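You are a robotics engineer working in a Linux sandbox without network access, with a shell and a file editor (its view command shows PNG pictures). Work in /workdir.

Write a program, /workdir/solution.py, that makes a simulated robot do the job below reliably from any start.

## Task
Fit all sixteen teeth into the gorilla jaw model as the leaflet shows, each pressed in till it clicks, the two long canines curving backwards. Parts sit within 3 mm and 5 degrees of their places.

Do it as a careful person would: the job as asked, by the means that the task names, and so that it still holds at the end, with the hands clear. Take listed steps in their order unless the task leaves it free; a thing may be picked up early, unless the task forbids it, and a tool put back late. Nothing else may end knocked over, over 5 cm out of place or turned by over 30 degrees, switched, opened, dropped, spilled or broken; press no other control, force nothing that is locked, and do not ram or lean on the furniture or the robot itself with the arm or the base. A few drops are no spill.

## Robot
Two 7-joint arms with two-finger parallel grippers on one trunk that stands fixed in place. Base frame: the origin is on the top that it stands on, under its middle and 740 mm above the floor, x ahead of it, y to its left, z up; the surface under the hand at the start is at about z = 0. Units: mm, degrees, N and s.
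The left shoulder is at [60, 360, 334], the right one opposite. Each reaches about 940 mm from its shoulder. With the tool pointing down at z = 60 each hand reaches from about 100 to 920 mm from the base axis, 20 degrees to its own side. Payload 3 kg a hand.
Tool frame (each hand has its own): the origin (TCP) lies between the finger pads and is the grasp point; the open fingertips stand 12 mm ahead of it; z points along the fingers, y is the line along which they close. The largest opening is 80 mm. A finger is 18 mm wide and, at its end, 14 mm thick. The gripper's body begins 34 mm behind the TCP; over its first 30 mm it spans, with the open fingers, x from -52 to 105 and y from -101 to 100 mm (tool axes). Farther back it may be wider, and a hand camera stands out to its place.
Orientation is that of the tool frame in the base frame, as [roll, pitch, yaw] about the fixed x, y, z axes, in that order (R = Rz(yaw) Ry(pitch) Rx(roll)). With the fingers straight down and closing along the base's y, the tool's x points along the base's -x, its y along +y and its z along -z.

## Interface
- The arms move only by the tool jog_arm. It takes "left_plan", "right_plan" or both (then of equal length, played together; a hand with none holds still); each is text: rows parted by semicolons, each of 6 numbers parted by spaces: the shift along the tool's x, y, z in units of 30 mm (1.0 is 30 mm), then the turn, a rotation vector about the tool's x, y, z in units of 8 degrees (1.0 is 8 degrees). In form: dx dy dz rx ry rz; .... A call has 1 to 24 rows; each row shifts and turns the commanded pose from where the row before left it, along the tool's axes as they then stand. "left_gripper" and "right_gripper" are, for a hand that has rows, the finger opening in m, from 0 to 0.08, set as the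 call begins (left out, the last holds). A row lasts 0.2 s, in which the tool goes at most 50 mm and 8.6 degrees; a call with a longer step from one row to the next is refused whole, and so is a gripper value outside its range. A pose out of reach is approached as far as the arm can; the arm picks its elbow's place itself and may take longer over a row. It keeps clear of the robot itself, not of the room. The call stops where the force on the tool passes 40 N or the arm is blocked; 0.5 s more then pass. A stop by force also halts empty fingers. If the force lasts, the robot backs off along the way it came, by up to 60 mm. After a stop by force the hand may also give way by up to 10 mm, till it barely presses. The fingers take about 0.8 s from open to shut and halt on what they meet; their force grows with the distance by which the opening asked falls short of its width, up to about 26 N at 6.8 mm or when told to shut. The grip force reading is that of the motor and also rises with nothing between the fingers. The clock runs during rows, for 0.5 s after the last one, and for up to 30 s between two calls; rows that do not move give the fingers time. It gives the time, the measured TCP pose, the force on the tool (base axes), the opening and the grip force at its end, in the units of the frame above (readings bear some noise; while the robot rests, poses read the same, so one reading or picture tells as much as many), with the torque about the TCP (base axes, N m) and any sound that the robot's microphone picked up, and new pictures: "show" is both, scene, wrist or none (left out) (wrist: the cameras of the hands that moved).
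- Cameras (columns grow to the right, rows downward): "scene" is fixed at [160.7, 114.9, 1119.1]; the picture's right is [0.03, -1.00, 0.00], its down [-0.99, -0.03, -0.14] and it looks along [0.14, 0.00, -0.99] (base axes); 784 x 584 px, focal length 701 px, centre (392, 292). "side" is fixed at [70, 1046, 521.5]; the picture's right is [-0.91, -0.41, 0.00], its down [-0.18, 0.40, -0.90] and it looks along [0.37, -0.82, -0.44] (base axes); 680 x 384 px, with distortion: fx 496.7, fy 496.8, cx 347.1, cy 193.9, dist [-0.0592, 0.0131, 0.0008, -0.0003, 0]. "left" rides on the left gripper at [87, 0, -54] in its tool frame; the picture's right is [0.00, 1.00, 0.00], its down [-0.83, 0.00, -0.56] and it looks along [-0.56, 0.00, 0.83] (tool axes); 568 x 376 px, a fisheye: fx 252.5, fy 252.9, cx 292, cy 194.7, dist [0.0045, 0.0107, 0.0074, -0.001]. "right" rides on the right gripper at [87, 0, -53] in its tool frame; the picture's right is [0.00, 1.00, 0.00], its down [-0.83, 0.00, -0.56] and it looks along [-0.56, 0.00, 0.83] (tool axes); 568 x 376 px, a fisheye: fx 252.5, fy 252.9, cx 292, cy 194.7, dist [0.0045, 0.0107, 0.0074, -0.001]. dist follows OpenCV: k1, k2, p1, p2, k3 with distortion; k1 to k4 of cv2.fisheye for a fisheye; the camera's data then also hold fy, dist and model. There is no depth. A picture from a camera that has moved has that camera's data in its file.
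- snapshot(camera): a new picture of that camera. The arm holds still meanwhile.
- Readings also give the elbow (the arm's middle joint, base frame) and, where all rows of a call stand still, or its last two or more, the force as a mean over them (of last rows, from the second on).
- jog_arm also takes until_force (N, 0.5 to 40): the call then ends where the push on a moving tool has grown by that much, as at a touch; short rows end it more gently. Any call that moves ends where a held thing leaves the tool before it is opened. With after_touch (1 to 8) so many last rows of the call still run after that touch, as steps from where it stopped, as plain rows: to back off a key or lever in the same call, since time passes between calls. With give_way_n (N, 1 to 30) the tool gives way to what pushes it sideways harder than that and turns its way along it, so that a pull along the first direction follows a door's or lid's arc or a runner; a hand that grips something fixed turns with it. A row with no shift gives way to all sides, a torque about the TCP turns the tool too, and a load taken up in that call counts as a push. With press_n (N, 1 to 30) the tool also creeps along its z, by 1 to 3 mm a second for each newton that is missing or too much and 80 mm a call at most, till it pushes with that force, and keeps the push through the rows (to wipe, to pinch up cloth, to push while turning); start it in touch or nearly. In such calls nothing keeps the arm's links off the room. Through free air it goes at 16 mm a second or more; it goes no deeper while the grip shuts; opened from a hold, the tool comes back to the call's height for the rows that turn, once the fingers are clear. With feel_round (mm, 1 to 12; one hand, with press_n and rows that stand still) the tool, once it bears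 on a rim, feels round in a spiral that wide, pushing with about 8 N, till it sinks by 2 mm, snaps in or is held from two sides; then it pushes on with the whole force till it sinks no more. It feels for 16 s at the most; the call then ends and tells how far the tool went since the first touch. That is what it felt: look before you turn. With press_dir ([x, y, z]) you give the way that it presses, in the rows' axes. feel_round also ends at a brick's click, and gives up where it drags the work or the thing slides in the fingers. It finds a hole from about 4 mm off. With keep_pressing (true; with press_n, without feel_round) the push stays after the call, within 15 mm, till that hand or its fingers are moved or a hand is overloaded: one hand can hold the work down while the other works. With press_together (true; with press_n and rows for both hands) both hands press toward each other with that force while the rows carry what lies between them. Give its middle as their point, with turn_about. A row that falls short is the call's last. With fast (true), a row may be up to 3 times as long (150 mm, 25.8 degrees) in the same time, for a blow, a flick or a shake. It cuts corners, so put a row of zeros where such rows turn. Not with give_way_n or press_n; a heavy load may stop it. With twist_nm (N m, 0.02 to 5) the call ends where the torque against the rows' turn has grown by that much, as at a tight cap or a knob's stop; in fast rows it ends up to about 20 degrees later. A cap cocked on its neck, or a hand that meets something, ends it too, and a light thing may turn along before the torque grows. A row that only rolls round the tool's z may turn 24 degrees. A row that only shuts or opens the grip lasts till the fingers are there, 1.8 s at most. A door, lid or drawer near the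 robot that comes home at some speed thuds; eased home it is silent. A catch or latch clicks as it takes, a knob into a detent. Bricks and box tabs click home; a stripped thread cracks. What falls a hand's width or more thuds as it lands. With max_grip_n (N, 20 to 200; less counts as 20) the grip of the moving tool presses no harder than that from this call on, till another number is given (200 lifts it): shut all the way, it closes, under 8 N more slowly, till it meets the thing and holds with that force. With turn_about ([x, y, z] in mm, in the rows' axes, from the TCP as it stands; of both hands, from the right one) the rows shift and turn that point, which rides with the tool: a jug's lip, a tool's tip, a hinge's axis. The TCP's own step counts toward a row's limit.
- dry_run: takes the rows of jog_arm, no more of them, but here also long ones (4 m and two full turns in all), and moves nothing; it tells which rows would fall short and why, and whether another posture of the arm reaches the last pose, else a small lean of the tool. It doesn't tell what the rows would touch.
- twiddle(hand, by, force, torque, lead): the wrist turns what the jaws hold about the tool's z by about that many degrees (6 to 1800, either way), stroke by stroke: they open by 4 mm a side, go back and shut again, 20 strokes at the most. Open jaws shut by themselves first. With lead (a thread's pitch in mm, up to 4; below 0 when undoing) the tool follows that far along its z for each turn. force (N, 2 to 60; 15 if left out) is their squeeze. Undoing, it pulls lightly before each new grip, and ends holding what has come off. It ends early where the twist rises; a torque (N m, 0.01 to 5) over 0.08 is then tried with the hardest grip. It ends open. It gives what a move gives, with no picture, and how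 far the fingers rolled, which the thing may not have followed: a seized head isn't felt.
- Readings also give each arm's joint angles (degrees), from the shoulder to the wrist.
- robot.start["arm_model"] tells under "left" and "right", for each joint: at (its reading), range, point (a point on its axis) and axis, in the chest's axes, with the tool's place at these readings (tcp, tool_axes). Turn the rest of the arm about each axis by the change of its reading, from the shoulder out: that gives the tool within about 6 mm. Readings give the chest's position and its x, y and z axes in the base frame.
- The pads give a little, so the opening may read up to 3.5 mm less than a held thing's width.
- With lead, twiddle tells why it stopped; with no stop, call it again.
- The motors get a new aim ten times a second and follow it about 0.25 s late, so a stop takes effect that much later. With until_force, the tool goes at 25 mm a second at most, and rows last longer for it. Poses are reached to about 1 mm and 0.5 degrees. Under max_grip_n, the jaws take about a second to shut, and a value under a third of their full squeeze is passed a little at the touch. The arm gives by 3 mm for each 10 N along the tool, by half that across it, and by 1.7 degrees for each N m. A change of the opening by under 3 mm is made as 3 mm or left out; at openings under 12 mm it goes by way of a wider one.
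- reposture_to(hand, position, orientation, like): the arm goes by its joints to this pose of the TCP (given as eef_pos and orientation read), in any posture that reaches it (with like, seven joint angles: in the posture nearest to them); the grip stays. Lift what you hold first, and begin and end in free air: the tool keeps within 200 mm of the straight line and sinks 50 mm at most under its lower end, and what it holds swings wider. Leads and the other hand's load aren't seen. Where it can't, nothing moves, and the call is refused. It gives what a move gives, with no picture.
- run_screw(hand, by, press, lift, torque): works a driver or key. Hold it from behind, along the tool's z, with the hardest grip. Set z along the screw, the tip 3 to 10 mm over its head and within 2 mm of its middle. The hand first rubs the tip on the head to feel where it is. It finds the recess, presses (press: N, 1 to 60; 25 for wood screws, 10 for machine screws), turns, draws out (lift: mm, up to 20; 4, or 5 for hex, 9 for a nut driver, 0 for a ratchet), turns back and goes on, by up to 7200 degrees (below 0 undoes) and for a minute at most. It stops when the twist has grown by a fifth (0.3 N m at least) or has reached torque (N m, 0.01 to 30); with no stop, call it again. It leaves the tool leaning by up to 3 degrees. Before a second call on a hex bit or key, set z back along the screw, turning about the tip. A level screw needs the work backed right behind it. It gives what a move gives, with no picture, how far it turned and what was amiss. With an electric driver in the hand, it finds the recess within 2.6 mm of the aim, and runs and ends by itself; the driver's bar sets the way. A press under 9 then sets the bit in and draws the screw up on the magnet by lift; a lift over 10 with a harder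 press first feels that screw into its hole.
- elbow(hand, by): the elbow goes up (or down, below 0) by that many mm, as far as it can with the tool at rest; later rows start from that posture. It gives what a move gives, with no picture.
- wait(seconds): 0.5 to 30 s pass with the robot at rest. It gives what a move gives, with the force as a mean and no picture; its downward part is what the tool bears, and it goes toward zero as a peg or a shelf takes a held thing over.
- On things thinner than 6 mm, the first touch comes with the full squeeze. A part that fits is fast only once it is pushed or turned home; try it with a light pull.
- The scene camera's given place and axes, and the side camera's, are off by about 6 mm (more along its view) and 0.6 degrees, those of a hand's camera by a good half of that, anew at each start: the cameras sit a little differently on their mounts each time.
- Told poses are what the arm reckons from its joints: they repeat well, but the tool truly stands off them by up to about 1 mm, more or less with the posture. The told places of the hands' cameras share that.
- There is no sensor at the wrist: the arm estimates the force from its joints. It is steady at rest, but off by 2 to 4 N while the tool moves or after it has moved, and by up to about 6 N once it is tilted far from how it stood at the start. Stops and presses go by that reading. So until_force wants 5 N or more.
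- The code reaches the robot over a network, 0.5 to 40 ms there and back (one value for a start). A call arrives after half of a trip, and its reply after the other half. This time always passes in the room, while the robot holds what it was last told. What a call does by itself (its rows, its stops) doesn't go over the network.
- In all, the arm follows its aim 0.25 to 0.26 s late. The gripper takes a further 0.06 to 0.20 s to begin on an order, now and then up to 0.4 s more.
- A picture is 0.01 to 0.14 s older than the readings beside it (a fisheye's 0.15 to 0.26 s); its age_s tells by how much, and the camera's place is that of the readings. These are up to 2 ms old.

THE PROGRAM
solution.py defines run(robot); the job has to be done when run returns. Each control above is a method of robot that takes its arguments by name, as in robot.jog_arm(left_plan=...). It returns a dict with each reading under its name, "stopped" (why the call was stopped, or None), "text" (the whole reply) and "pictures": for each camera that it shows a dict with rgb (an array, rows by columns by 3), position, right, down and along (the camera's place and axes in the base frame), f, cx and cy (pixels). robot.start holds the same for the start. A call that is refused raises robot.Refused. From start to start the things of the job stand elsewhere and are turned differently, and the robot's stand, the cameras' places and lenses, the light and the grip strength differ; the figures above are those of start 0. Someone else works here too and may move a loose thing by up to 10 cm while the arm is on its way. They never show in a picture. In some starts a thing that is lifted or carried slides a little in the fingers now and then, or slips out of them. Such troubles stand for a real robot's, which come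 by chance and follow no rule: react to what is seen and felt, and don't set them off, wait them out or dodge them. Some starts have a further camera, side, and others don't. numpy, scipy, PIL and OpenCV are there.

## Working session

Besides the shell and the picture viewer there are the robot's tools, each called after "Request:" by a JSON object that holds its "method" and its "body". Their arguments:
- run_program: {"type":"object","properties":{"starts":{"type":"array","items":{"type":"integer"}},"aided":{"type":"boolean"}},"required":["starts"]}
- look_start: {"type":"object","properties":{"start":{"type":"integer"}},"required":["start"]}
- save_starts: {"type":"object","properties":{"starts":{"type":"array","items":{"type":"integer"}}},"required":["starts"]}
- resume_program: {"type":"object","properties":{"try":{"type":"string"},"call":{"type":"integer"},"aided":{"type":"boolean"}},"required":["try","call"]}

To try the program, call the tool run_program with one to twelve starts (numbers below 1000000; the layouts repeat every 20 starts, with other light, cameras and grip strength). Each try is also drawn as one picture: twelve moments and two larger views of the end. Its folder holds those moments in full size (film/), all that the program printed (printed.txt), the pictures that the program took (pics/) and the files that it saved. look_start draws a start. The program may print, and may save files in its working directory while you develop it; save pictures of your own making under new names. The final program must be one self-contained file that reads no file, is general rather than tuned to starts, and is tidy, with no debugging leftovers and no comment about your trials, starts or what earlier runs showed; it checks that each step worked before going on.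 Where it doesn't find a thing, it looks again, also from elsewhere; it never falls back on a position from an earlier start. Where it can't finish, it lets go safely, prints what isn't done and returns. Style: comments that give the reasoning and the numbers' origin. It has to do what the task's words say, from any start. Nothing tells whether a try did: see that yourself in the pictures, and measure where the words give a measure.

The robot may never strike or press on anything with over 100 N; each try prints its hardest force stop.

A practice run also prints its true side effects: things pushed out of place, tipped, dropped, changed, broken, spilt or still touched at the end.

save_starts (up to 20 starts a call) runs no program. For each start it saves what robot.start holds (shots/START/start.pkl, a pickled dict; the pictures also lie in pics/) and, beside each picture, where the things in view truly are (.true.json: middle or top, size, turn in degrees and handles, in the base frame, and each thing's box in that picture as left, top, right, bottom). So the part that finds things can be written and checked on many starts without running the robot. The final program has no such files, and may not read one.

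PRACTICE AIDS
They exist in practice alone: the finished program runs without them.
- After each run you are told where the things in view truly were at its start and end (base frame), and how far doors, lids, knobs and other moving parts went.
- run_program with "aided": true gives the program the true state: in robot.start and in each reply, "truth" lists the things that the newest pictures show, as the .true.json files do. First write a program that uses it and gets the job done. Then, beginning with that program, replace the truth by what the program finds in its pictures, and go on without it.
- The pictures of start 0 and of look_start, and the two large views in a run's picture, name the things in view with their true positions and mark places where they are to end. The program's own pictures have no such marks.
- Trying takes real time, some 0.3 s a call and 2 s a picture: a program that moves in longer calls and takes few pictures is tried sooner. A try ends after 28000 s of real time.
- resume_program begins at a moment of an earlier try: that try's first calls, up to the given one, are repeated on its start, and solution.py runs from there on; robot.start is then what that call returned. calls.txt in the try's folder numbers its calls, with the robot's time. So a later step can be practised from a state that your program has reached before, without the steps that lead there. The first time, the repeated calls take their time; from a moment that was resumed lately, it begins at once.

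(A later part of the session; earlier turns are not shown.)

```bash
cd /workdir && cat src/h_job.py
```

```text
# ---------------------------------------------------------------- the job

TOUCH = 10.  # N; the force reading is off by up to 6 N with nothing touched


def find_held(view, guess, R, p, gap):
    """The tooth in a hand at this pose, for it may have slid or turned between the pads."""
    # In the fingers' shade a crown may look black, and its sides can't be told from the pads.
    side, view = np.array([[[-60, gap / 2 - 2, -40], [60, 60, 60]]]), copy(view)
    view.hand, view.evidence = [(R, p, side), (R @ rz(180), p, side)], view.evidence + view.shows["dark"][..., None]
    ray = unit(guess.middle - view.p)
    axes = np.c_[ray, R[:, 1], np.cross(ray, R[:, 1])]

    def rated(start, spread):
        tooth, met = fit_tooth(view, start, spread, axes=axes, reaches=(8, 6, 4, 3, 2))
        total, mean = Sketch(view, tooth).support(view.evidence)
        slid = np.hypot(length(tooth.middle - guess.middle) / 30, length(turn_of(tooth.R @ guess.R.T)) / 60)
        return total * met * np.exp(-slid ** 2) * (mean > .2), met, tooth

    # A picture tells little of depth and pitch, so the grip is believed as long as the outline agrees with it.
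    score, met, tooth = rated(guess, (.6, 1, 2, 3, 1, 2))
    if met > .75 and score > 0 and length(tooth.middle - guess.middle) < 2.5:
        return tooth
    starts = [guess, tooth]
    for roll, count in ((0, 6), (-40, 2), (40, 2)):  # taken by two corners, it rolls till its sides lie on the pads
        rolled = guess.turned(turn(roll * guess.R[:, 2]), guess.p)
        moved = [rolled.turned(turn(pitch * R[:, 1]), guess.middle).moved(np.eye(3), R @ (x, 0, z))
                 for x, z, pitch in grid(range(-12, 13, 4), range(-8, 13, 4), range(-45, 46, 15))]
        starts += sorted(moved, key=lambda start: -Sketch(view, start).support(view.evidence)[0])[:count]
    score, met, tooth = max([(1.1 * score, met, tooth)] + [rated(start, (3, 1, 3, 3, 8, 3)) for start in starts],
                            key=lambda option: option[0])
    if score <= 0 or met < .45:
        raise Setback(f"the {guess.kind} doesn't show in the hand")
    return tooth


class Job:
    def __init__(self, robot):
        self.robot, readings = robot, dict(robot.start)
        self.arms = [Arm(robot, name, readings) for name in ("left", "right")]
        self.world = self.planner = None
        self.lost = dict.fromkeys(ORDER, 0)  # teeth that even a search of the whole table didn't turn up
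        self.hints = []  # where a tooth was last seen before it went missing

    # ------------------------------------------------------------ going about

    @staticmethod
    def rise(arm):
        R, p = arm.aim
        high = arm.above(R, p)
        if length((high - p)[:2]) > 1 and p[2] < TRAVEL - HOVER:  # straight out of its place first
            arm.reach(R, p + HOVER * UP)
        if p[2] < TRAVEL - 1:
            arm.reach(R, high)

    def travel(self, stop):
        """Up, and over to the place above a stop. The other arm waits aside."""
        for arm in sorted(self.arms, key=lambda arm: arm is stop.arm):
            goal = stop if arm is stop.arm else arm.rest
            high = arm.above(goal.R, goal.p)
            if length(arm.aim[1] - high) > 3 or length(turn_of(arm.aim[0].T @ goal.R)) > 1:
                self.rise(arm)
                *detour, last = self.planner.route(arm, goal.q)
                for q in detour:
                    arm.swing(q)
                arm.swing(last, (goal.R, high))

    def hover(self, stop, height):
        """Come to at least this height over a stop and take a picture. Empty fingers open wide, out of the view."""
        self.travel(stop)
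        arm, obstacles, p = stop.arm, self.world.obstacles(stop.tooth), stop.p + height * UP
        boxes = hand_boxes(0, stop.gap if arm.load else 80.)
        # Where they have no room for that, the hand stays higher up, or else further back.
        places = [p + more * UP - back * stop.R[:, 2] * (1, 1, 0)
                  for back in (0, 15, 30, 45) for more in np.arange(0, max(TRAVEL - p[2], 1), 10)]
        p = next((place for place in places if hand_room(obstacles, boxes, stop.R, place) > 3), places[-1])
        arm.reach(stop.R, p, gap=None if arm.load else 80., rest=3)  # a picture is up to 0.26 s old
        return arm.look()

    def look_at(self, point, arms, distance=250., azimuth=0., slope=85.):
        """A picture of a point, from as near this direction as an arm can go."""
        stops = [Stop(*looking(point, distance + back, azimuth + aside, slope - flatter),
                      abs(aside) / 15 + flatter / 8 + back / 20)
                 for aside in range(-150, 181, 30) for flatter in (0, 15, 30) for back in (0, 60)]
        stop = self.planner.best([stop for stop in stops if stop.p[2] >= TRAVEL], arms)
        if stop is None:
            raise Setback("no arm can look there")
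        return self.hover(stop, 0.)

    # ------------------------------------------------------------ seeing

    def survey(self):
        """Find the fixtures in the scene picture, then everything more exactly with the hands."""
        for arm in self.arms:  # over the leaflet, which is 260 mm high, and aside
            arm.reach(arm.aim[0], np.r_[arm.aim[1][:2], 380.])
        for arm in self.arms:
            p = PARK * (1, arm.side, 1)
            arm.swing(arm.solve(DOWN[None], p[None])[0][0], (DOWN, p))
        scene = View(self.robot.snapshot(camera="scene")["pictures"]["scene"])
        jaw = Jaw(*search(scene, Jaw, (400, 0), (280, 450), range(0, 360, 3), 4)[:2], Jaw.SOCKETS)
        # Begun at the end nearer the camera's post, the incisors leave the hand room to lean away from that.
        if length(jaw.place([1, 0, 0])) < length(jaw.p):
            jaw.holes = [replace(socket, x=-socket.x) for socket in jaw.holes]
        racks = [Rack(*search(scene, Rack, (400, jaw.p[1] + arm.side * 330), (280, 260), range(0, 180, 3), 4)[:2], [])
                 for arm in self.arms]
        leaflet = Leaflet(*search(scene, Leaflet, (580, 0), (160, 450), range(-20, 21, 2), 5)[:2], [])
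        self.world = world = World(jaw, racks, leaflet)
        world.widen(scene)
        if "side" in self.robot.start["pictures"]:
            x, y, z = self.robot.start["pictures"]["side"]["position"]
            world.furniture = np.vstack([world.furniture, post(x, y, 50, z + 40)])
        self.planner = Planner(world, self.arms)
        for arm, rack in zip(self.arms, racks):
            self.survey_side(arm, rack)
        view = self.look_at(leaflet.p, self.arms, 330, slope=70)  # teeth may lie at its foot, where every mm counts
        leaflet.yaw, leaflet.p, _ = search(view, Leaflet, leaflet.p, (21, 21), leaflet.yaw + np.arange(-4, 4.1, .5), 1.5)
        world.take_in(view)

    def survey_side(self, arm, rack):
        """Look at the jaw and a rack from all round; their rims also tell how the camera sits on the hand."""
        world, jaw = self.world, self.world.jaw
        views = [self.look_at(jaw.p + 50 * UP, [arm], 230, azimuth * arm.side, slope)
                 for azimuth, slope in ((0, 70), (-70, 60), (60, 80))]
        before = jaw.p
        jaw.yaw, jaw.p, _ = search(views[0], Jaw, jaw.p, (36, 36), jaw.yaw + np.arange(-4, 5), 1.5)
        arm.mount = adjust(views, [(jaw, jaw.holes)], world.solids, arm.mount)[0]
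        if arm is self.arms[0]:  # the scene camera errs alike for all that it shows
            for fixture in (world.leaflet, *world.racks):
                fixture.p = fixture.p + (jaw.p - before) * (1, 1, 0)
        views.append(self.look_at(rack.p, [arm], 290))
        rack.yaw, rack.p, _ = search(views[-1], Rack, rack.p, (36, 36), rack.yaw + np.arange(-4, 5), 1.5)
        adjust(views[-1:], [(rack, [])], world.solids)
        rack.holes = read_holes(views[-1], rack)
        # From over its corners, for a rack hides the teeth that lie against it.
        views += [self.look_at(rack.p + (x, y * arm.side, 0), [arm], 270)
                  for x, y in ((90, -130), (-70, -130), (-70, 130), (90, 130))]
        arm.mount, met = adjust(views, [(jaw, jaw.holes), (rack, rack.holes)], world.solids, arm.mount, 3., (3, 2, 2))
        if (met[:, 1] < .6 * met[:, 0]).any():
            raise Setback("the jaw or a rack isn't where it seemed to be")
        for view in views:
            world.take_in(view)

    def refresh(self, view, fixture, point):
        """Refit a fixture to its rims near a point. False where they don't show as they should."""
        holes = [hole for hole in self.world.empty(fixture)
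                 if length(fixture.local(point)[:2] - (hole.x, hole.y)) < 90]
        before = fixture.yaw, fixture.p
        (seen, met), = adjust([view], [(fixture, holes)], self.world.solids, loose=2., reaches=(5, 4, 3, 2))[1]
        if seen < 8 or met < .55 * seen:
            fixture.yaw, fixture.p = before
        return seen < 8 or met >= .55 * seen

    def find_again(self, fixture, arms):
        """Look for a fixture that seems to have been moved, by 10 cm at the most. True if it has been."""
        view, before = self.look_at(fixture.p + fixture.TOP * UP, arms, 330), fixture.place(fixture.BLOCKS[0])
        if not self.refresh(view, fixture, fixture.p):
            fixture.yaw, fixture.p, _ = search(view, type(fixture), fixture.p, (130, 130),
                                               fixture.yaw + np.arange(-40, 41, 2), 2)
            adjust([view], [(fixture, self.world.empty(fixture))], self.world.solids)
        self.world.take_in(view)
        return length(fixture.place(fixture.BLOCKS[0]) - before).max() > 4

    def follow(self, view, point, search_lost=True):
        """Keep up with the fixtures near a point: they are light, and a finger or somebody may have moved them."""
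        lost = [fixture for fixture in self.world.fixtures
                if fixture.covers(point, 45) and not self.refresh(view, fixture, point)]
        if search_lost and any([self.find_again(fixture, self.arms) for fixture in lost]):
            raise Setback("a rack or the jaw has been moved")

    def missing(self, kind):
        """How many teeth of a kind are neither fitted nor known to be anywhere."""
        return len(self.world.open_sockets(kind)) - sum(t.kind == kind and t.trust > .3 for t in self.world.teeth)

    def seek(self, azimuth=0.):
        """Look at all that is doubtful, where a tooth was lost, and then everywhere, till none is missing."""
        world, looked = self.world, []
        everywhere = list(grid(np.linspace(260, world.edge - 150, 3), np.arange(-600, 601, 200), [0]))
        while any(self.missing(kind) > self.lost[kind] for kind in ORDER):
            doubtful = [t.middle for t in world.teeth if t.trust <= .3] + [s[:3] for s in world.strays]
            here = (self.hints or [world.jaw.p])[-1]
            points = [(p, 200.) for p in sorted(doubtful, key=lambda p: length(p - here))] + [
                (p, 300.) for p in self.hints[::-1] + sorted(everywhere, key=lambda p: length(p - here))]
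            points = [(p, d) for p, d in points if all(length((p - q)[:2]) > 30 or d < e for q, e in looked)]
            if not points:
                break
            looked.append(points[0])
            with suppress(Setback):  # a place that can't be looked at is left out
                point, distance = points[0]
                view = self.look_at(point, self.arms, distance, azimuth)
                self.follow(view, point)
                world.take_in(view)
        self.hints, self.lost = [], {kind: max(self.missing(kind), 0) for kind in ORDER}

    def inspect(self):
        """See from above that every tooth that clicked is in its socket; if not, that socket is open again."""
        world, jaw = self.world, self.world.jaw
        view = self.look_at(jaw.p + jaw.TOP * UP, self.arms, 230)
        self.follow(view, jaw.p)
        for socket in list(world.fitted):
            rows, columns, labels = Sketch(view, jaw.seated(socket)).pixels()
            if view.shows["ivory"][rows, columns][labels == LABELS.index("ivory")].mean() < .25:
                world.fitted.remove(socket)

    # ------------------------------------------------------------ taking and bringing

    @staticmethod
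    def alike(stop, other):
        """So that a picture taken for the one serves for the other."""
        return stop.arm is other.arm and length((stop.p - other.p)[:2]) < 15 and length(turn_of(stop.R.T @ other.R)) < 20

    def approach(self, stop, plan):
        """Bring a hand over a tooth. plan gives the possible stops for it, and is asked again after a close look."""
        world, daring = self.world, self.planner.daring + 1  # a close look makes things surer
        for look in range(4):
            tooth, view = stop.tooth, self.hover(stop, HOVER)
            self.follow(view, tooth.p, search_lost=look == 0)
            if view.plain(tooth, world.solids() + world.pale_solids()) > .6:  # else the last picture has to do
                tooth.trust = 0.
            world.take_in(view)
            same = [t for t in world.teeth
                    if t.kind == tooth.kind and length(t.middle - tooth.middle) < 14 and t.trust > .3]
            if not same:
                self.hints.append(tooth.middle)
                raise Setback(f"the {tooth.kind} isn't where it was")
            self.planner.daring = daring
            before, stop = stop, min(plan(same[0]), key=self.planner.effort, default=None)
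            if stop is None:
                raise Setback(f"from close by, there is no room to take the {tooth.kind}")
            if self.alike(stop, before):
                stop.arm.grip(stop.gap)
                stop.arm.reach(stop.R, np.r_[stop.p[:2], stop.arm.aim[1][2]])
                return stop
        raise Setback(f"the plan for the {tooth.kind} doesn't settle")

    def take(self, stop):
        arm, tooth = stop.arm, stop.tooth
        arm.reach(stop.R, stop.p, until_force=TOUCH)
        width = arm.grip(0)
        self.world.teeth.remove(tooth)
        self.hints.append(tooth.middle)
        arm.load = stop
        if not min(2 * tooth.shape.half.min(), stop.hold.width) - 5 < width < stop.hold.width + 3:
            arm.release(stop.gap)
            self.world.teeth.append(replace(tooth, trust=0.))
            raise Setback(f"the fingers missed the {tooth.kind}")

    def bring(self, take, targets):
        """Carry the held tooth over the best target and aim there from a picture; gives the stop to go down to."""
        arm, kind = take.arm, take.tooth.kind
        stop = self.planner.best(list(targets(take.hold)), [arm])
        for _ in range(4):
            if stop is None:
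                raise Setback(f"the {kind} can't be brought anywhere as it is held")
            # With its tip 25 mm over the rim, the root doesn't hide the hole from the camera.
            view = self.hover(stop, 25 + SHAPES[kind].depth - stop.drop)
            if not arm.holding():
                raise Setback(f"the {kind} slipped out")
            R, p = arm.pose()
            held = find_held(view, arm.load.hold.tooth(kind, R, p), R, p, arm.read("finger_gap"))
            hold = Hold(held.R.T @ R, (p - held.p) @ held.R, take.hold.width)
            arm.load, view.hand[-1] = replace(take, hold=hold), held.solid(.5)
            if not self.refresh(view, stop.fixture, stop.tooth.p):
                self.find_again(stop.fixture, [arm])
            before, stop = stop, self.planner.best(list(targets(hold)), [arm])
            if stop and self.alike(stop, before):
                return stop
        raise Setback(f"the aim for the {kind} doesn't settle")

    @staticmethod
    def enter(stop, short):
        """Lower a root into its hole, to this much short of the stop.

        Where the tip meets the rim, it is tried nearer the camera and farther from it:
        that is the way in which a picture errs most. A tip finds its hole from 2.4 mm off.
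        """
        arm, along = stop.arm, unit(stop.R[:, 0] * (1, 1, 0))
        rim = stop.p[2] - stop.drop + stop.tooth.shape.depth  # the TCP's height at which the tip is level with it
        for aside in (0, 3, -3, 6, -6):
            p = stop.p + aside * along
            arm.reach(stop.R, np.r_[p[:2], max(arm.aim[1][2], rim + 5)])
            arm.move(stop.R, p + short * UP, until_force=TOUCH)
            if not arm.holding():
                break
            if arm.pose()[1][2] < rim - 5:
                return
            arm.reach(stop.R, np.r_[p[:2], max(arm.aim[1][2], rim) + 5])
        raise Setback(f"the {stop.tooth.kind}'s root didn't find the hole")

    def leave(self, stop):
        """Let go of the tooth at a stop. It is looked at again before it is next taken."""
        failures = stop.arm.load.tooth.failures
        stop.arm.release(stop.gap)
        self.world.teeth.append(replace(stop.tooth, trust=.5, failures=failures))

    def stand_up(self, take, targets):
        """From lying to standing in a rack."""
        self.take(take)
        stop = self.bring(take, targets)
        self.enter(stop, 0.)
        self.leave(stop)

    def fit(self, take, targets):
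        """From standing to its socket."""
        self.take(take)
        stop = self.bring(take, targets)
        arm, clicks = stop.arm, stop.arm.clicks
        self.enter(stop, 3.)
        # The arm is a spring of 3 mm for each 10 N, so steps of 2 mm raise the push by 7 N each.
        # A socket takes up to 25 N, and the reading may be 6 N off.
        for _ in range(14):
            if arm.clicks > clicks or arm.read("contact_force")[2] > 32 or not arm.holding():
                break
            if arm.shift(-2 * UP, step=1.)["stopped"]:
                break
        arm.move(*arm.pose())  # take the push off before the fingers let go
        if arm.clicks == clicks:
            self.leave(stop)
            raise Setback(f"the {take.tooth.kind} didn't click")
        arm.release(stop.gap)
        self.world.fitted.append(stop.hole)

    def shift(self, take, targets):
        """From a tight place to a clearing."""
        self.take(take)
        stop = self.planner.best(list(targets(take.hold)), [take.arm])
        if stop is None:
            raise Setback(f"no clearing is in reach of the {take.tooth.kind}")
        self.set_down(stop)

    def drag(self, stop):
        """Out of a corner, under the fingertips. The arm's own give keeps up the push."""
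        arm, tooth = stop.arm, stop.tooth
        if arm.move(stop.R, stop.p, until_force=TOUCH)["stopped"]:  # the hand then gives way till it barely presses
            arm.shift(-2.5 * UP)
        arm.shift(stop.way, step=3.)
        arm.shift(30 * UP)
        self.world.teeth.remove(tooth)
        self.world.teeth.append(replace(tooth.moved(np.eye(3), stop.way / 2), trust=0.))  # to be looked at

    def set_down(self, stop):
        arm = stop.arm
        self.travel(stop)
        arm.reach(stop.R, stop.p + HOVER * UP)
        if not arm.holding():
            raise Setback("the tooth slipped out")
        arm.move(stop.R, stop.p, until_force=TOUCH)
        self.leave(stop)

    def let_go(self):
        """Put back what a hand still holds; or note where it fell."""
        for arm in [arm for arm in self.arms if arm.load]:
            arm.grip(0)  # a stop may have halted the empty fingers
            if arm.holding():
                self.set_down(arm.load)
            else:
                self.hints.append(arm.aim[1] * (1, 1, 0))
                arm.load = None

    # ------------------------------------------------------------ the whole

    def moves(self, kind):
        """Groups of moves that bring a tooth of this kind nearer its socket, the more direct ones first.

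        A move is a tooth, what gives the stops to begin it with, and what carries it out from one of them.
        """
        world, planner = self.world, self.planner

        def carry(tooth, finish, holds, targets):
            return tooth, lambda seen: planner.pairs(seen, holds, targets, self.arms), partial(finish, targets=targets)

        def clear(tooth):
            return carry(tooth, self.shift, level_holds, partial(spot_stops, planner.spots(tooth)))

        yield [clear(tooth) for tooth in world.teeth if tooth.floor == Jaw.TOP]  # fallen across the sockets
        teeth = [tooth for tooth in world.teeth if tooth.kind == kind]
        yield [carry(tooth, self.fit, upright_holds, partial(planner.socket_stops, kind))
               for tooth in teeth if tooth.tilt < 30]
        seats = planner.seats(kind)
        yield [carry(tooth, self.stand_up, upright_holds if tooth.tilt < 30 else leaning_holds,
                     partial(rack_stops, seats)) for tooth in teeth if tooth.tilt < 135]
        yield [(tooth, planner.drags, self.drag) for tooth in teeth if tooth.tilt >= 135]  # on its cusps: it topples
        # A tooth in a tight place is moved to a clearing; failing that, one that may be in its way.
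        near = 130 if planner.daring else 60  # in the way of a hand that lies nearly flat, or just of the fingers
        others = [other for other in world.teeth if other not in teeth
                  and (other.floor or any(length(other.middle - tooth.middle) < near for tooth in teeth))]
        lying = [tooth for group in (teeth, others) for tooth in sorted(group, key=lambda tooth: tooth.failures)
                 if tooth.tilt >= 30 and (seats or tooth.floor)]
        for tooth in lying:
            yield [clear(tooth)]
        for tooth in lying:
            yield [(tooth, planner.drags, self.drag)]

    def advance(self, kind):
        """Make the best move for this kind. False where there is none."""
        # A tooth that keeps failing waits till all else has been tried; so does a move with hardly any berth.
        for patience, daring in ((4, 0.), (9, 0.), (12, 2.2)):
            self.planner.daring = daring
            for group in self.moves(kind):
                options = [(stop, plan, move) for tooth, plan, move in group
                           if tooth.failures < patience for stop in plan(tooth)]
                if options:
                    stop, plan, move = min(options, key=lambda option: option[0].cost + option[0].tooth.failures)
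                    stop.tooth.failures += 1
                    move(self.approach(stop, plan))
                    self.hints, self.planner.doubt = [], 0
                    return True
        return False

    def fit_all(self, kind):
        searches = 0
        for tooth in self.world.teeth:  # being moved out of another's way doesn't count against it
            tooth.failures = 0
        for _ in range(60):
            try:
                self.let_go()
                if not self.world.open_sockets(kind):
                    self.inspect()
                    if not self.world.open_sockets(kind):
                        return
                self.seek(120. * searches)
                if not self.advance(kind):
                    searches += 1
                    if searches == 3:
                        return
                    self.lost[kind] = 0
                    for tooth in self.world.teeth:  # nothing can be done as things seem: look afresh
                        tooth.trust *= tooth.kind != kind
            except Setback as setback:
                print(f"Beginning anew: {setback}.")
                self.planner.rethink()

    def persist(self, step):
        """Try a step up to three times."""
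        for _ in range(3):
            try:
                step()
                return True
            except Setback as setback:
                print(f"Trying again: {setback}.")
        return False

    def run(self):
        if not self.persist(self.survey):
            print("Not done: the jaw and the racks weren't found, so no tooth is fitted.")
            return
        for kind in ORDER:
            self.fit_all(kind)
        self.persist(self.let_go)
        for arm in self.arms:
            self.persist(partial(self.travel, arm.rest))
        undone = [socket.kind for socket in self.world.jaw.holes if socket not in self.world.fitted]
        print(f"Not done: {', '.join(undone)}." if undone else "All sixteen teeth have clicked home.")


def run(robot):
    Job(robot).run()
```

```bash
cd /workdir && cat src/f_world.py && ls runs | tail -20 && cat dev/dbg.py && cat dev/lg.py
```

```text
# ---------------------------------------------------------------- what is where

def padded(points, radius):
    return np.c_[points, np.full(len(points), radius)]


def post(x, y, radius, height):
    return padded(grid([x], [y], np.arange(0, height, 25)), radius)


JAW_SKIN = np.vstack([box_skin(*block, 5) for block in Jaw.BLOCKS])
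RACK_SKIN = box_skin(*Rack.BLOCKS[0], 5)
# The scene camera's round foot, the plate on that and the rod, which leans back; then the
# arms' bases, with the berth that the robot itself keeps round them (dry_run tells it).
FURNITURE = np.vstack([post(0, 0, 50, 60), padded(box_skin((-70, -27, 88), (70, 27, 108), 7), 2),
                       padded(np.linspace((10, 0, 100), (-90, 0, 900), 33), 25),
                       *(post(x, y, *size) for x, *size in ((60, 104, 175), (-20, 115, 25)) for y in (-360, 360))])
WALL = padded(grid([30, 80, 130], np.arange(-800, 801, 25), [20, 60, 100]), 30)  # along the far edge, from its face


class World:
    """What the pictures have shown so far."""

    def __init__(self, jaw, racks, leaflet):
        self.jaw, self.racks, self.leaflet = jaw, racks, leaflet
        self.teeth = []    # loose ones, lying or standing
        self.strays = []   # x, y, z and radius of what may be a tooth but wasn't made out
        self.fitted = []   # sockets whose tooth has clicked
        self.span = [jaw.p[1], jaw.p[1]]  # from where to where in y the mat has been seen
        self.edge = leaflet.p[0] + Leaflet.DEPTH  # the wall is no nearer than the back of the leaflet's stand
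        self.furniture, self.finder = np.vstack([FURNITURE, WALL + (self.edge, 0, 0, 0)]), Finder()

    def fitted_teeth(self):
        return [self.jaw.seated(socket) for socket in self.fitted]

    def open_sockets(self, kind):
        return [socket for socket in self.jaw.holes if socket.kind == kind and socket not in self.fitted]

    @property
    def fixtures(self):
        return [self.jaw, *self.racks]

    def widen(self, view):
        cells = grid(np.arange(-900, 901, 15), np.arange(200, 561, 15), [0])[:, [1, 0, 2]].reshape(-1, 25, 3)
        mat = (sample(view.shows["mat"], view.project(cells)) > .9) & view.frames(cells) & (view.sight(cells) > .4)
        seen = np.r_[self.span, cells[mat.sum(1) > 5, 0, 1]]
        self.span = [seen.min(), seen.max()]

    def on_table(self, points, margin=0.):
        """On the mat and before the wall, but off the arms' bases and the camera's post."""
        x, y = points[..., 0], points[..., 1]
        return ((x > 70) & (x < self.edge + 30 - 2 * margin) & (y > self.span[0] + margin) & (y < self.span[1] - margin)
                & (np.hypot(x - 25, abs(y) - 360) > 130))

    def holder(self, tooth):
        """The fixture and the hole that a tooth stands in, if any."""
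        for fixture in self.fixtures if tooth.tilt < 30 else ():
            for hole in fixture.holes:
                off = tooth.p - fixture.place([hole.x, hole.y, fixture.SEAT])
                if length(off[:2]) < 7 and -4 < off[2] < 14:
                    return fixture, hole
        return None, None

    def empty(self, fixture, without=None):
        """Its holes that have no tooth in or on them."""
        parts = np.vstack([padded(t.skin(), 12) for t in self.teeth if t is not without]
                          + [np.reshape(self.strays, (-1, 4))])
        return [hole for hole in fixture.holes if hole not in self.fitted and not (
            length(parts[:, :3] - fixture.place([hole.x, hole.y, fixture.TOP + 6])) < parts[:, 3]).any()]

    def solids(self):
        """What may hide a tooth or a rim, for blocked()."""
        crowns = [(t.R, t.p, np.array([[np.r_[-t.shape.half, 0], np.r_[t.shape.half, 17]]]))
                  for t in self.fitted_teeth()]
        return [(rz(f.yaw), f.p, f.BLOCKS) for f in self.fixtures] + crowns

    def pale_solids(self):
        """What looks like a loose tooth and isn't: the rami, the fitted teeth, the leaflet."""
        rami = (rz(self.jaw.yaw), self.jaw.p, Jaw.BLOCKS[4:] + [[-4], [4]])
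        board = (rz(self.leaflet.yaw) @ ry(30), self.leaflet.p, np.array([[[-12, -232, -30], [200, 232, 320]]]))
        return [rami, board] + [tooth.solid(2) for tooth in self.fitted_teeth()]

    def floors(self, view, pixel):
        """Heights of what a tooth at this pixel may lie on."""
        tops = {0.} if not any(f.covers(view.on_level(pixel, f.BLOCKS[0, 1, 2]), -25) for f in self.fixtures) else set()
        for fixture in self.fixtures:
            tops |= {high[2] for low, high in fixture.BLOCKS[:4]
                     if inside(fixture.local(view.on_level(pixel, high[2] + 12))[:2], low, high, 5)}
        return sorted(tops) or [0.]

    def standing(self, view, pixel):
        """Teeth that could stand in a hole at this pixel; any kind in a hole that wasn't read."""
        guesses = []
        for fixture in self.fixtures:
            holes = [hole for hole in fixture.holes if hole not in self.fitted]
            if fixture is not self.jaw:
                unread = {tuple(place) for place in Rack.PLACES} - {(hole.x, hole.y) for hole in holes}
                holes += [Hole(kind, x, y, yaw) for x, y in unread for kind in ORDER for yaw in (0, 90)]
            seen = fixture.local(view.on_level(pixel, fixture.TOP + 12))[:2]
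            guesses += [fixture.seated(hole, flip).moved(np.eye(3), proud * UP)
                        for hole in holes if length(seen - (hole.x, hole.y)) < 20
                        for flip in ((0, 180) if hole.kind == "canine" else (0,)) for proud in (0, 3, 7)]
        return guesses

    def has_room(self, tooth):
        """No tooth reaches into a fixture but by its root into a hole, and none floats beside one."""
        skin, borne = tooth.skin()[(tooth.shape.skin[:, 2] > 0) | (tooth.tilt > 30)], not tooth.floor
        for fixture in self.fixtures:
            local = fixture.local(skin)[:, None]
            if ((local > fixture.BLOCKS[:, 0] + 4) & (local < fixture.BLOCKS[:, 1] - 4)).all(-1).any():
                return False
            borne |= any(high[2] == tooth.floor and inside(fixture.local(tooth.middle)[:2], low, high, 3)
                         for low, high in fixture.BLOCKS)
        return bool(borne)

    def obstacles(self, without=None):
        """Everything to keep clear of, as rows of x, y, z and radius."""
        teeth = [tooth for tooth in self.teeth + self.fitted_teeth() if tooth is not without]
        return np.vstack([self.furniture, padded(self.leaflet.place(Leaflet.SKIN), 6),
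                          padded(self.jaw.place(JAW_SKIN), .5), np.reshape(self.strays, (-1, 4))]
                         + [padded(rack.place(RACK_SKIN), .5) for rack in self.racks]
                         + [padded(tooth.skin(), .5) for tooth in teeth])

    def take_in(self, view):
        """Bring the loose teeth up to date with a picture."""
        self.widen(view)
        solids, known = self.solids(), []
        for tooth in [t for t in self.teeth if view.frames(t.p, -30) and view.sight(t.p) > FAINT - .1]:
            plain, support = view.plain(tooth, solids), Sketch(view, tooth).support(view.evidence)[1]
            if plain > .8 and support < .15:  # it should show and doesn't: it has been moved
                self.teeth.remove(tooth)
            elif tooth.trust > .8 * view.sight(tooth.p) * plain ** 2 and (plain <= .8 or support > .45):
                known.append(tooth)  # this picture can't better it
        found, strays = self.finder.find(view, self, known)
        for tooth in found:
            same = [t for t in self.teeth if length(t.middle - tooth.middle) < 15 and t not in known]
            if tooth.trust > .6 or all(tooth.trust > .8 * t.trust for t in same):
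                tooth.failures = max([t.failures for t in same], default=0)
                self.teeth = [t for t in self.teeth if t not in same] + [tooth]
        self.strays = [s for s in self.strays if view.sight(s[:3]) < FAINT or not view.frames(s[:3], 30)
                       or blocked(view.p, s[None, :3], solids + view.hand)[0]] + strays
        self.strays = [s for s in self.strays if all(length(t.skin() - s[:3]).min() > 12 for t in self.teeth)]
        # A hole that a tooth hid from the start is of that tooth's kind.
        for rack, tooth in itertools.product(self.racks, [t for t in found if t.tilt < 30 and t.trust > .5]):
            x, y = place = Rack.PLACES[length(Rack.PLACES - rack.local(tooth.p)[:2]).argmin()]
            if length(place - rack.local(tooth.p)[:2]) < 5 and all((h.x, h.y) != (x, y) for h in rack.holes):
                rack.holes.append(Hole(tooth.kind, x, y, round((bearing(tooth.R[:, 0]) - rack.yaw) / 90) % 2 * 90))
019_start19
019_start23
019_start27
019_start28
019_start32
020_start16
021_start16
022_start16
023_start16
024_start16
025_start16
026_start16
027_start27
027_start35
027_start36
027_start37
027_start40
027_start43
027_start48
027_start52


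# ---- DEBUG WRAPPER (development only)
import pickle, time, traceback, resource
np.set_printoptions(precision=1, suppress=True, linewidth=250)
STOP_AFTER = None
FIRST = None
import builtins; print0 = builtins.print
class _Done(Exception): pass
def run(robot):
    log = open('log.txt', 'w'); pics = []
    class Spy:
        Refused = robot.Refused; start = robot.start
        def __getattr__(s, name):
            def call(**kw):
                r = getattr(robot, name)(**kw); s.n += 1
                if name == 'snapshot':
                    cam = kw['camera']; tr = r.get('truth')
                    if tr is not None: s.truth = tr
                    w = job.world
                    pics.append(dict(cam=cam, n=s.n, pic=dict(r['pictures'][cam], rgb=stash(r['pictures'][cam]['rgb'])), truth=tr, where=[f.name for f in traceback.extract_stack()[-7:-1]],
                        read={k: v for k, v in {**job.arms[0].readings, **r}.items() if k not in ('pictures', 'text', 'arm_model', 'truth')}, eye={a.name: a.eye for a in job.arms}, mat={a.name: a.mat for a in job.arms},
                        mount={a.name: a.mount.copy() for a in job.arms}, world=dump(w)))
                    say(f'   [{s.n}] pic {len(pics)-1} {cam}')
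                else:
                    h = 'left' if 'left_plan' in kw or kw.get('hand') == 'left' else 'right'
                    if r['stopped'] or r.get('heard') or s.verbose:
                        say(f"   [{s.n}] {name} {h} p={np.array(r[h+'_eef_pos'])} F={np.array(r[h+'_contact_force'])} gap={r[h+'_finger_gap']} heard={r.get('heard')} stop={r['stopped']}")
                return r
            return call
    raw = open('rgb.bin', 'wb')
    def stash(a):
        at = raw.tell(); raw.write(np.ascontiguousarray(a, np.uint8).tobytes()); raw.flush(); return (at, a.shape)
    def dump(w):
        if w is None: return None
        f = lambda x: (x.yaw, x.p.copy(), [(h.kind, h.x, h.y, h.yaw) for h in x.holes])
        return dict(jaw=f(w.jaw), racks=[f(r) for r in w.racks], leaflet=f(w.leaflet), fitted=[w.jaw.holes.index(h) for h in w.fitted],
                    teeth=[(t.kind, t.R, t.p, t.floor, t.trust, t.failures) for t in w.teeth], strays=list(w.strays), furniture=w.furniture, span=w.span)
    def say(*a): print0(*a, file=log, flush=True)
    spy = Spy(); spy.__dict__.update(n=0, verbose=False, truth=None)
    job = Job(spy); said = []
    def hush(*a):
        said.append(a); say('PRINT', *a)
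        if len(said) < 7 or not a[0].startswith('Beginning'): print0(*a)
    globals()['print'] = hush
    confirm0 = Arm.confirm
    def confirm(a, reply):
        aim = a.aim
        try: confirm0(a, reply)
        except Setback:
            say('  SHORT', spy.n, a.name, 'aim', aim[1], 'is', a.pose()[1], 'turn', turn_of(a.pose()[0].T @ aim[0]), 'q', a.read('joint angles'), '|', reply['text'][:420].replace('\n', ' ')); raise
    Arm.confirm = confirm
    def tstr(t): return f'{t.kind} mid={t.middle} tilt={t.tilt:.0f} head={bearing(t.R[:,2]):.0f} floor={t.floor} trust={t.trust:.2f} fail={t.failures}'
    def sstr(s): return f'{s.arm.name} p={s.p} lean={angle_between(-s.R[:,2],UP):.0f} slack={s.slack} w={s.hold.width:.1f} cost={s.cost:.1f} drop={s.drop:.1f}' + (f' hole=({s.hole.x:.0f},{s.hole.y:.0f})' if s.hole else '')
    def err(t, fix=None):
        tr = [x for x in spy.truth or [] if 'tooth' in x['name']]
        if not tr: return ''
        V = t.shape.vertices; c = t.p + t.R @ ((V.max(0) + V.min(0)) / 2); x = min(tr, key=lambda x: length(c - x['centre']))
        return f" | err={c - x['centre']} true {x['name'][0]} tilt={x['tilt']}"
    def wrap(name, before=None, after=None):
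        f = getattr(job, name)
        def g(*a, **k):
            if before: before(*a, **k)
            try: r = f(*a, **k)
            except Setback as e:
                if name in ('advance', 'let_go', 'look_at', 'inspect', 'survey'): say('!! SETBACK', name, e)
                raise
            finally:
                if name == 'advance': spy.verbose = False
            if after: after(r, *a, **k)
            return r
        setattr(job, name, g)
    def begin(s, plan):
        import inspect
        m = inspect.currentframe().f_back.f_back.f_locals['move']; n = getattr(getattr(m, 'func', m), '__name__')
    wrap('approach', begin)
    wrap('advance', after=lambda r, *a: (r or say('!! SETBACK advance no move'), (_ for _ in ()).throw(_Done()) if STOP_AFTER and len(job.world.fitted) >= STOP_AFTER else None))
    wrap('take', after=lambda r, s: say('  took', tstr(s.tooth), sstr(s), 'gap', s.arm.read('finger_gap'), err(s.tooth)))
    def brought(r, *a): say('  bring', sstr(r)); spy.verbose = True
    wrap('bring', after=brought)
    held0 = find_held
    def held(view, g, R, p, gap):
        pics[-1]['held'] = (g.kind, g.R, g.p); t = held0(view, g, R, p, gap)
        say('  in hand: shift', (t.middle - g.middle) @ R, 'turn', turn_of(t.R @ g.R.T) @ R, 'support %.2f' % Sketch(view, t).support(view.evidence)[1], err(t)); return t
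    globals()['find_held'] = held
    wrap('inspect', after=lambda r: say('  inspected', len(job.world.fitted)))
    st = {}
    wrap('refresh', lambda v, f, p: st.update(p=f.p, yaw=f.yaw), lambda r, v, f, p: say('  refresh', type(f).__name__, r, f.p - st['p'], '%.2f' % (f.yaw - st['yaw'])))
    def surveyed(r):
        w = job.world; say('survey: jaw', w.jaw.p, w.jaw.yaw, 'mounts', [a.mount for a in job.arms], 'holes', [''.join(h.kind[0].upper() if h.yaw else h.kind[0] for h in r.holes) for r in w.racks], 'strays', len(w.strays))
        for t in w.teeth: say('   ', tstr(t))
        if FIRST:
            job.seek()
            for kind, xy, n in FIRST:
                t = min((t for t in w.teeth if t.kind == kind), key=lambda t: length(t.middle[:2] - xy))
                for o in w.teeth: o.failures = 0 if o is t else 20
                for _ in range(n):
                    try: job.let_go(); job.seek(); job.advance(kind)
                    except Setback as e: print0(e); job.planner.rethink()
            raise _Done()
        if STOP_AFTER == 0: job.seek(); raise _Done()
    wrap('survey', after=surveyed); wrap('let_go'); wrap('look_at')
    try: job.run()
    except _Done: pass
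    except Exception: print0(traceback.format_exc()[-300:]); say(traceback.format_exc())
    finally:
        pickle.dump(dict(pics=pics, world=dump(job.world), start={k: v for k, v in robot.start.items() if k != 'pictures'}), open('log.pkl', 'wb'))
        globals()['find_held'] = held0; Arm.confirm = confirm0; print0('calls', spy.n, 'pics', len(pics), 'fitted', len(job.world.fitted), 'cpu %.0f' % time.process_time(), 'MB', resource.getrusage(0).ru_maxrss >> 10)
import sys,re
# compact digest: one line per move
run=sys.argv[1]; lo=int(sys.argv[2]) if len(sys.argv)>2 else 0; hi=int(sys.argv[3]) if len(sys.argv)>3 else 999
blocks=[]; 
for l in open(f'/workdir/runs/{run}/log.txt'):
    if l.startswith('=='): blocks.append([l])
    elif blocks: blocks[-1].append(l)
last=None;n=0
for i,b in enumerate(blocks):
    m=re.match(r'== (\w+) (\w)\w+ mid=\[\s*(\S+)\s+(\S+)\s+(\S+?)\s*\] tilt=(\d+) head=(\S+)',b[0]); T=''.join(b)
    pics=re.findall(r'pic (\d+) (\w)',T); sb=re.findall(r'SETBACK \w+ (.*)',T)
    s=f"{m[1]} {m[2]} ({float(m[3]):.0f},{float(m[4]):.0f},{float(m[5]):.0f}) t{m[6]} h{m[7]}"+(' !! '+'; '.join(x[:60] for x in sb[:2]) if sb else '')
    if s==last: n+=1; continue
    if n and lo<=i<=hi: print('    x',n+1)
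    n=0; last=s
    if lo<=i<=hi: print(i,s,('pics %s-%s%s'%(pics[0][0],pics[-1][0],pics[0][1])) if pics else '')
```

```bash
cd /workdir && python dev/lg.py 027_start37 2>/dev/null | head -80 | cut -c1-220; grep -n "SHORT" runs/027_start37/log.txt | head -5 | cut -c1-400
```

```text
0 stand_up m (309,164,14) t65 h-131 pics 18-19r
1 fit m (374,-198,35) t0 h0 pics 20-21l
2 shift m (347,353,15) t71 h-64 pics 22-22r
3 stand_up m (230,180,15) t71 h26 pics 23-24r
4 fit m (384,277,34) t0 h0 pics 25-26r
5 shift m (497,-299,14) t66 h137 pics 27-27r
6 stand_up m (560,-360,14) t66 h-73 pics 28-29r
7 fit m (374,178,34) t0 h0 pics 30-31r
8 shift m (474,-133,14) t65 h-179 !! the right arm didn't get to its aim pics 32-32r
9 shift m (259,-151,14) t67 h-27 pics 33-34l
10 stand_up m (200,150,14) t67 h-27 pics 35-36r
11 fit m (373,178,35) t0 h0 pics 37-38r
12 shift m (371,399,15) t71 h170 pics 39-39l
13 stand_up m (380,480,15) t71 h50 pics 40-41l
14 fit m (437,-293,34) t0 h0 pics 42-43l
15 shift m (474,-134,14) t65 h175 pics 44-44r
16 stand_up m (560,-360,14) t65 h-95 !! the tooth slipped out; no move pics 45-48r
17 drag m (591,-37,16) t72 h89 pics 49-51r
18 drag m (581,-11,11) t179 h130 pics 52-54l
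19 drag m (582,-51,11) t180 h78 pics 55-57l
20 drag m (583,-12,11) t179 h167 pics 58-59l
21 drag m (573,-50,11) t179 h102 pics 60-62l
22 drag m (585,-12,11) t180 h-15 pics 63-65l
23 drag m (574,26,11) t180 h-14 pics 66-67r
24 shift m (573,-14,11) t179 h88 pics 68-68l
25 drag m (590,270,11) t179 h88 pics 69-70l
26 drag m (564,244,11) t179 h130 pics 71-77l
27 drag m (587,246,11) t178 h-32 pics 78-79r
28 drag m (549,261,11) t180 h115 pics 80-81l
29 stand_up m (580,270,14) t73 h-166 pics 82-83r
30 fit m (374,178,35) t0 h0 pics 84-86r
31 stand_up p (333,-405,11) t79 h-24 !! from close by, there is no room to take the premolar pics 87-87r
32 shift p (526,-207,10) t77 h34 pics 88-88r
33 stand_up p (500,-480,10) t77 h34 pics 89-90r
34 fit p (429,222,34) t0 h0 pics 91-92r
35 shift p (497,205,10) t78 h118 pics 93-93l
36 stand_up p (590,270,10) t78 h58 pics 94-95l
37 fit p (430,222,34) t0 h0 pics 96-97r
38 shift p (483,262,10) t78 h-86 pics 98-98r
39 stand_up p (560,270,10) t78 h34 pics 99-100l
40 fit p (429,221,34) t0 h0 pics 101-102r
41 shift p (333,-405,10) t79 h-24 pics 103-103r
42 stand_up p (350,-510,10) t79 h-24 pics 104-105r
43 fit p (428,220,34) t0 h0 pics 106-108r
44 stand_up i (541,-252,8) t85 h-104 pics 109-110r
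45 fit i (426,-194,34) t0 h0 pics 111-112l
46 shift i (291,293,8) t92 h174 !! the tooth slipped out pics 113-116r
47 shift i (381,111,8) t93 h-62 pics 117-117r
48 stand_up i (560,270,8) t93 h58 pics 118-119l
49 fit i (424,171,34) t0 h0 pics 120-121l
50 shift i (330,-288,7) t90 h36 pics 122-122l
51 stand_up i (260,-330,7) t90 h36 pics 123-124l
52 fit i (426,-193,33) t0 h0 pics 125-126l
53 shift i (320,338,9) t93 h144 !! the right arm didn't get to its aim; the right arm didn't get to its aim pics 127-127r
134:  SHORT 232 right aim [ 478.5 -133.4   29.4] is [ 478.5 -133.4   29.4] turn [0. 0. 0.] q [ 27.2  24.9   0.9 140.1  -2.4  14.6 -54.2] | time_s: 412.5 left_eef_pos: [379.9, 619.8, 329.9] left_orientation: [180.0, -0.1, 179.9] left_contact_force: [1.8, -0.3, -1.4] left_moment: [0.22, 0.31, 0.07] left_finger_gap: 32.6 left_gripper_force: 0.0 left_joint angles: [-37.6, -23.4, -1.4, 143.3, -0.7, 60.
210:  SHORT 385 right aim [545.4 -84.5 143.2] is [545.4 -84.5 143.2] turn [0. 0. 0.] q [ 17.6  23.4   3.9 116.9  37.   57.  -43.2] | time_s: 721.7 left_eef_pos: [380.0, 620.0, 330.3] left_orientation: [179.8, -0.1, 179.9] left_contact_force: [0.2, -1.2, -2.6] left_moment: [0.35, 0.14, -0.1] left_finger_gap: 32.6 left_gripper_force: 0.0 left_joint angles: [-37.3, -23.4, -1.5, 143.3, -1.0, 60.1, -38
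574:  SHORT 948 right aim [291.3 292.4 109.3] is [291.3 292.4 109.3] turn [0. 0. 0.] q [64.3 43.2  3.9 87.8 14.4 54.4 63.9] | time_s: 1903.9 left_eef_pos: [379.6, 619.6, 329.9] left_orientation: [-179.9, -0.1, 179.9] left_contact_force: [-0.7, -2.4, -2.2] left_moment: [0.46, 0.08, -0.07] left_finger_gap: 23.6 left_gripper_force: 0.1 left_joint angles: [-37.8, -23.4, -1.2, 143.2, -0.6, 60.3, -38.7]
646:  SHORT 1091 right aim [230.2 209.6  72.3] is [232.8 206.9  74.1] turn [ 0.1  0.  -0.2] q [ 72.9  30.4   1.5 118.5 -29.1  30.9 -73.8] | time_s: 2166.2 left_eef_pos: [380.1, 620.2, 330.1] left_orientation: [-180.0, -0.1, 180.0] left_contact_force: [-1.4, -0.3, -2.7] left_moment: [0.14, 0.05, 0.09] left_finger_gap: 23.6 left_gripper_force: 0.0 left_joint angles: [-37.5, -23.3, -1.5, 143.2, -0.7,
649:  SHORT 1093 right aim [232.8 206.9 124.1] is [232.6 206.6  74.7] turn [-0.   0.1 -0. ] q [ 72.8  30.3   1.5 118.5 -29.   30.9 -73.9] | time_s: 2168.4 left_eef_pos: [380.1, 620.2, 330.1] left_orientation: [-179.9, -0.1, 180.0] left_contact_force: [-1.4, -0.5, -2.7] left_moment: [0.16, 0.05, 0.09] left_finger_gap: 23.6 left_gripper_force: 0.0 left_joint angles: [-37.5, -23.3, -1.5, 143.2, -0.7,
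```

```bash
cd /workdir && sed -n 636,654p runs/027_start37/log.txt | cut -c1-330; ls runs/027_start37 runs/027_start37/film; grep -n "" runs/027_start37/calls.txt | sed -n 1080,1096p | cut -c1-300
```

```text
   [1070] jog_arm left p=[309.    7.   68.1] F=[-1.7  1.2  0.8] gap=15.6 heard=None stop=None
   [1071] jog_arm left p=[308.9   7.   67.9] F=[-1.1  0.6  3.3] gap=15.6 heard=None stop=None
   [1072] jog_arm left p=[308.9   6.9  67.7] F=[-1.1  3.3  9.2] gap=15.6 heard=None stop=None
   [1073] jog_arm left p=[308.8   7.6  66.5] F=[-2.6  5.5 14. ] gap=15.6 heard=snap stop=None
   [1074] jog_arm left p=[308.8   7.6  66.5] F=[-1.4 -1.   2.1] gap=15.6 heard=None stop=None
   [1075] jog_arm left p=[308.8   7.5  65.9] F=[-0.2 -2.2 -0.5] gap=23.6 heard=None stop=None
== shift incisor mid=[319.7 338.3   8.6] tilt=93 head=144 floor=0.0 trust=0.83 fail=1 t=2128 cpu=493 MB=341
   [1083] pic 127 right
  refresh Rack True [-0.3 -0.5 -0.1] 0.06
  took incisor mid=[320.2 338.7   8.3] tilt=92 head=143 floor=0.0 trust=1.50 fail=1 right p=[320.2 338.7  21.9] lean=15 slack=5.5 w=15.7 cost=10.7 drop=0.0 gap 13.8 
  SHORT 1091 right aim [230.2 209.6  72.3] is [232.8 206.9  74.1] turn [ 0.1  0.  -0.2] q [ 72.9  30.4   1.5 118.5 -29.1  30.9 -73.8] | time_s: 2166.2 left_eef_pos: [380.1, 620.2, 330.1] left_orientation: [-180.0, -0.1, 180.0] left_contact_force: [-1.4, -0.3, -2.7] left_moment: [0.14, 0.05, 0.09] left_finger_gap: 23.6 left_gripp
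!! SETBACK advance the right arm didn't get to its aim
PRINT Beginning anew: the right arm didn't get to its aim.
  SHORT 1093 right aim [232.8 206.9 124.1] is [232.6 206.6  74.7] turn [-0.   0.1 -0. ] q [ 72.8  30.3   1.5 118.5 -29.   30.9 -73.9] | time_s: 2168.4 left_eef_pos: [380.1, 620.2, 330.1] left_orientation: [-179.9, -0.1, 180.0] left_contact_force: [-1.4, -0.5, -2.7] left_moment: [0.16, 0.05, 0.09] left_finger_gap: 23.6 left_gripp
!! SETBACK let_go the right arm didn't get to its aim
PRINT Beginning anew: the right arm didn't get to its aim.
  SHORT 1095 right aim [232.6 206.6 124.7] is [232.7 206.6  74.8] turn [0. 0. 0.] q [ 72.8  30.3   1.5 118.5 -29.   30.9 -73.9] | time_s: 2170.7 left_eef_pos: [380.1, 620.2, 330.1] left_orientation: [-179.9, -0.1, 180.0] left_contact_force: [-1.5, -0.6, -2.8] left_moment: [0.17, 0.05, 0.09] left_finger_gap: 23.6 left_gripper_for
!! SETBACK let_go the right arm didn't get to its aim
PRINT Beginning anew: the right arm didn't get to its aim.
runs/027_start37:
calls.txt
film
film.png
log.pkl
log.txt
pics
printed.txt
rgb.bin
solution.py

runs/027_start37/film:
00_0s.png
01_46s.png
02_120s.png
03_196s.png
04_379s.png
05_580s.png
06_801s.png
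07_988s.png
08_1371s.png
09_1690s.png
10_2196s.png
11_2420s.png
1080:1080 2143.7 s reposture_to
1081:1081 2146.1 s reposture_to
1082:1082 2147.8 s jog_arm
1083:1083 2147.8 s snapshot
1084:1084 2152.9 s jog_arm
1085:1085 2153.6 s jog_arm
1086:1086 2156.1 s jog_arm
1087:1087 2157.8 s jog_arm
1088:1088 2159.4 s jog_arm
1089:1089 2162.2 s reposture_to
1090:1090 2164.9 s reposture_to
1091:1091 2166.2 s jog_arm
1092:1092 2167.7 s jog_arm
1093:1093 2168.4 s jog_arm
1094:1094 2169.9 s jog_arm
1095:1095 2170.7 s jog_arm
1096:1096 2172.2 s jog_arm
```

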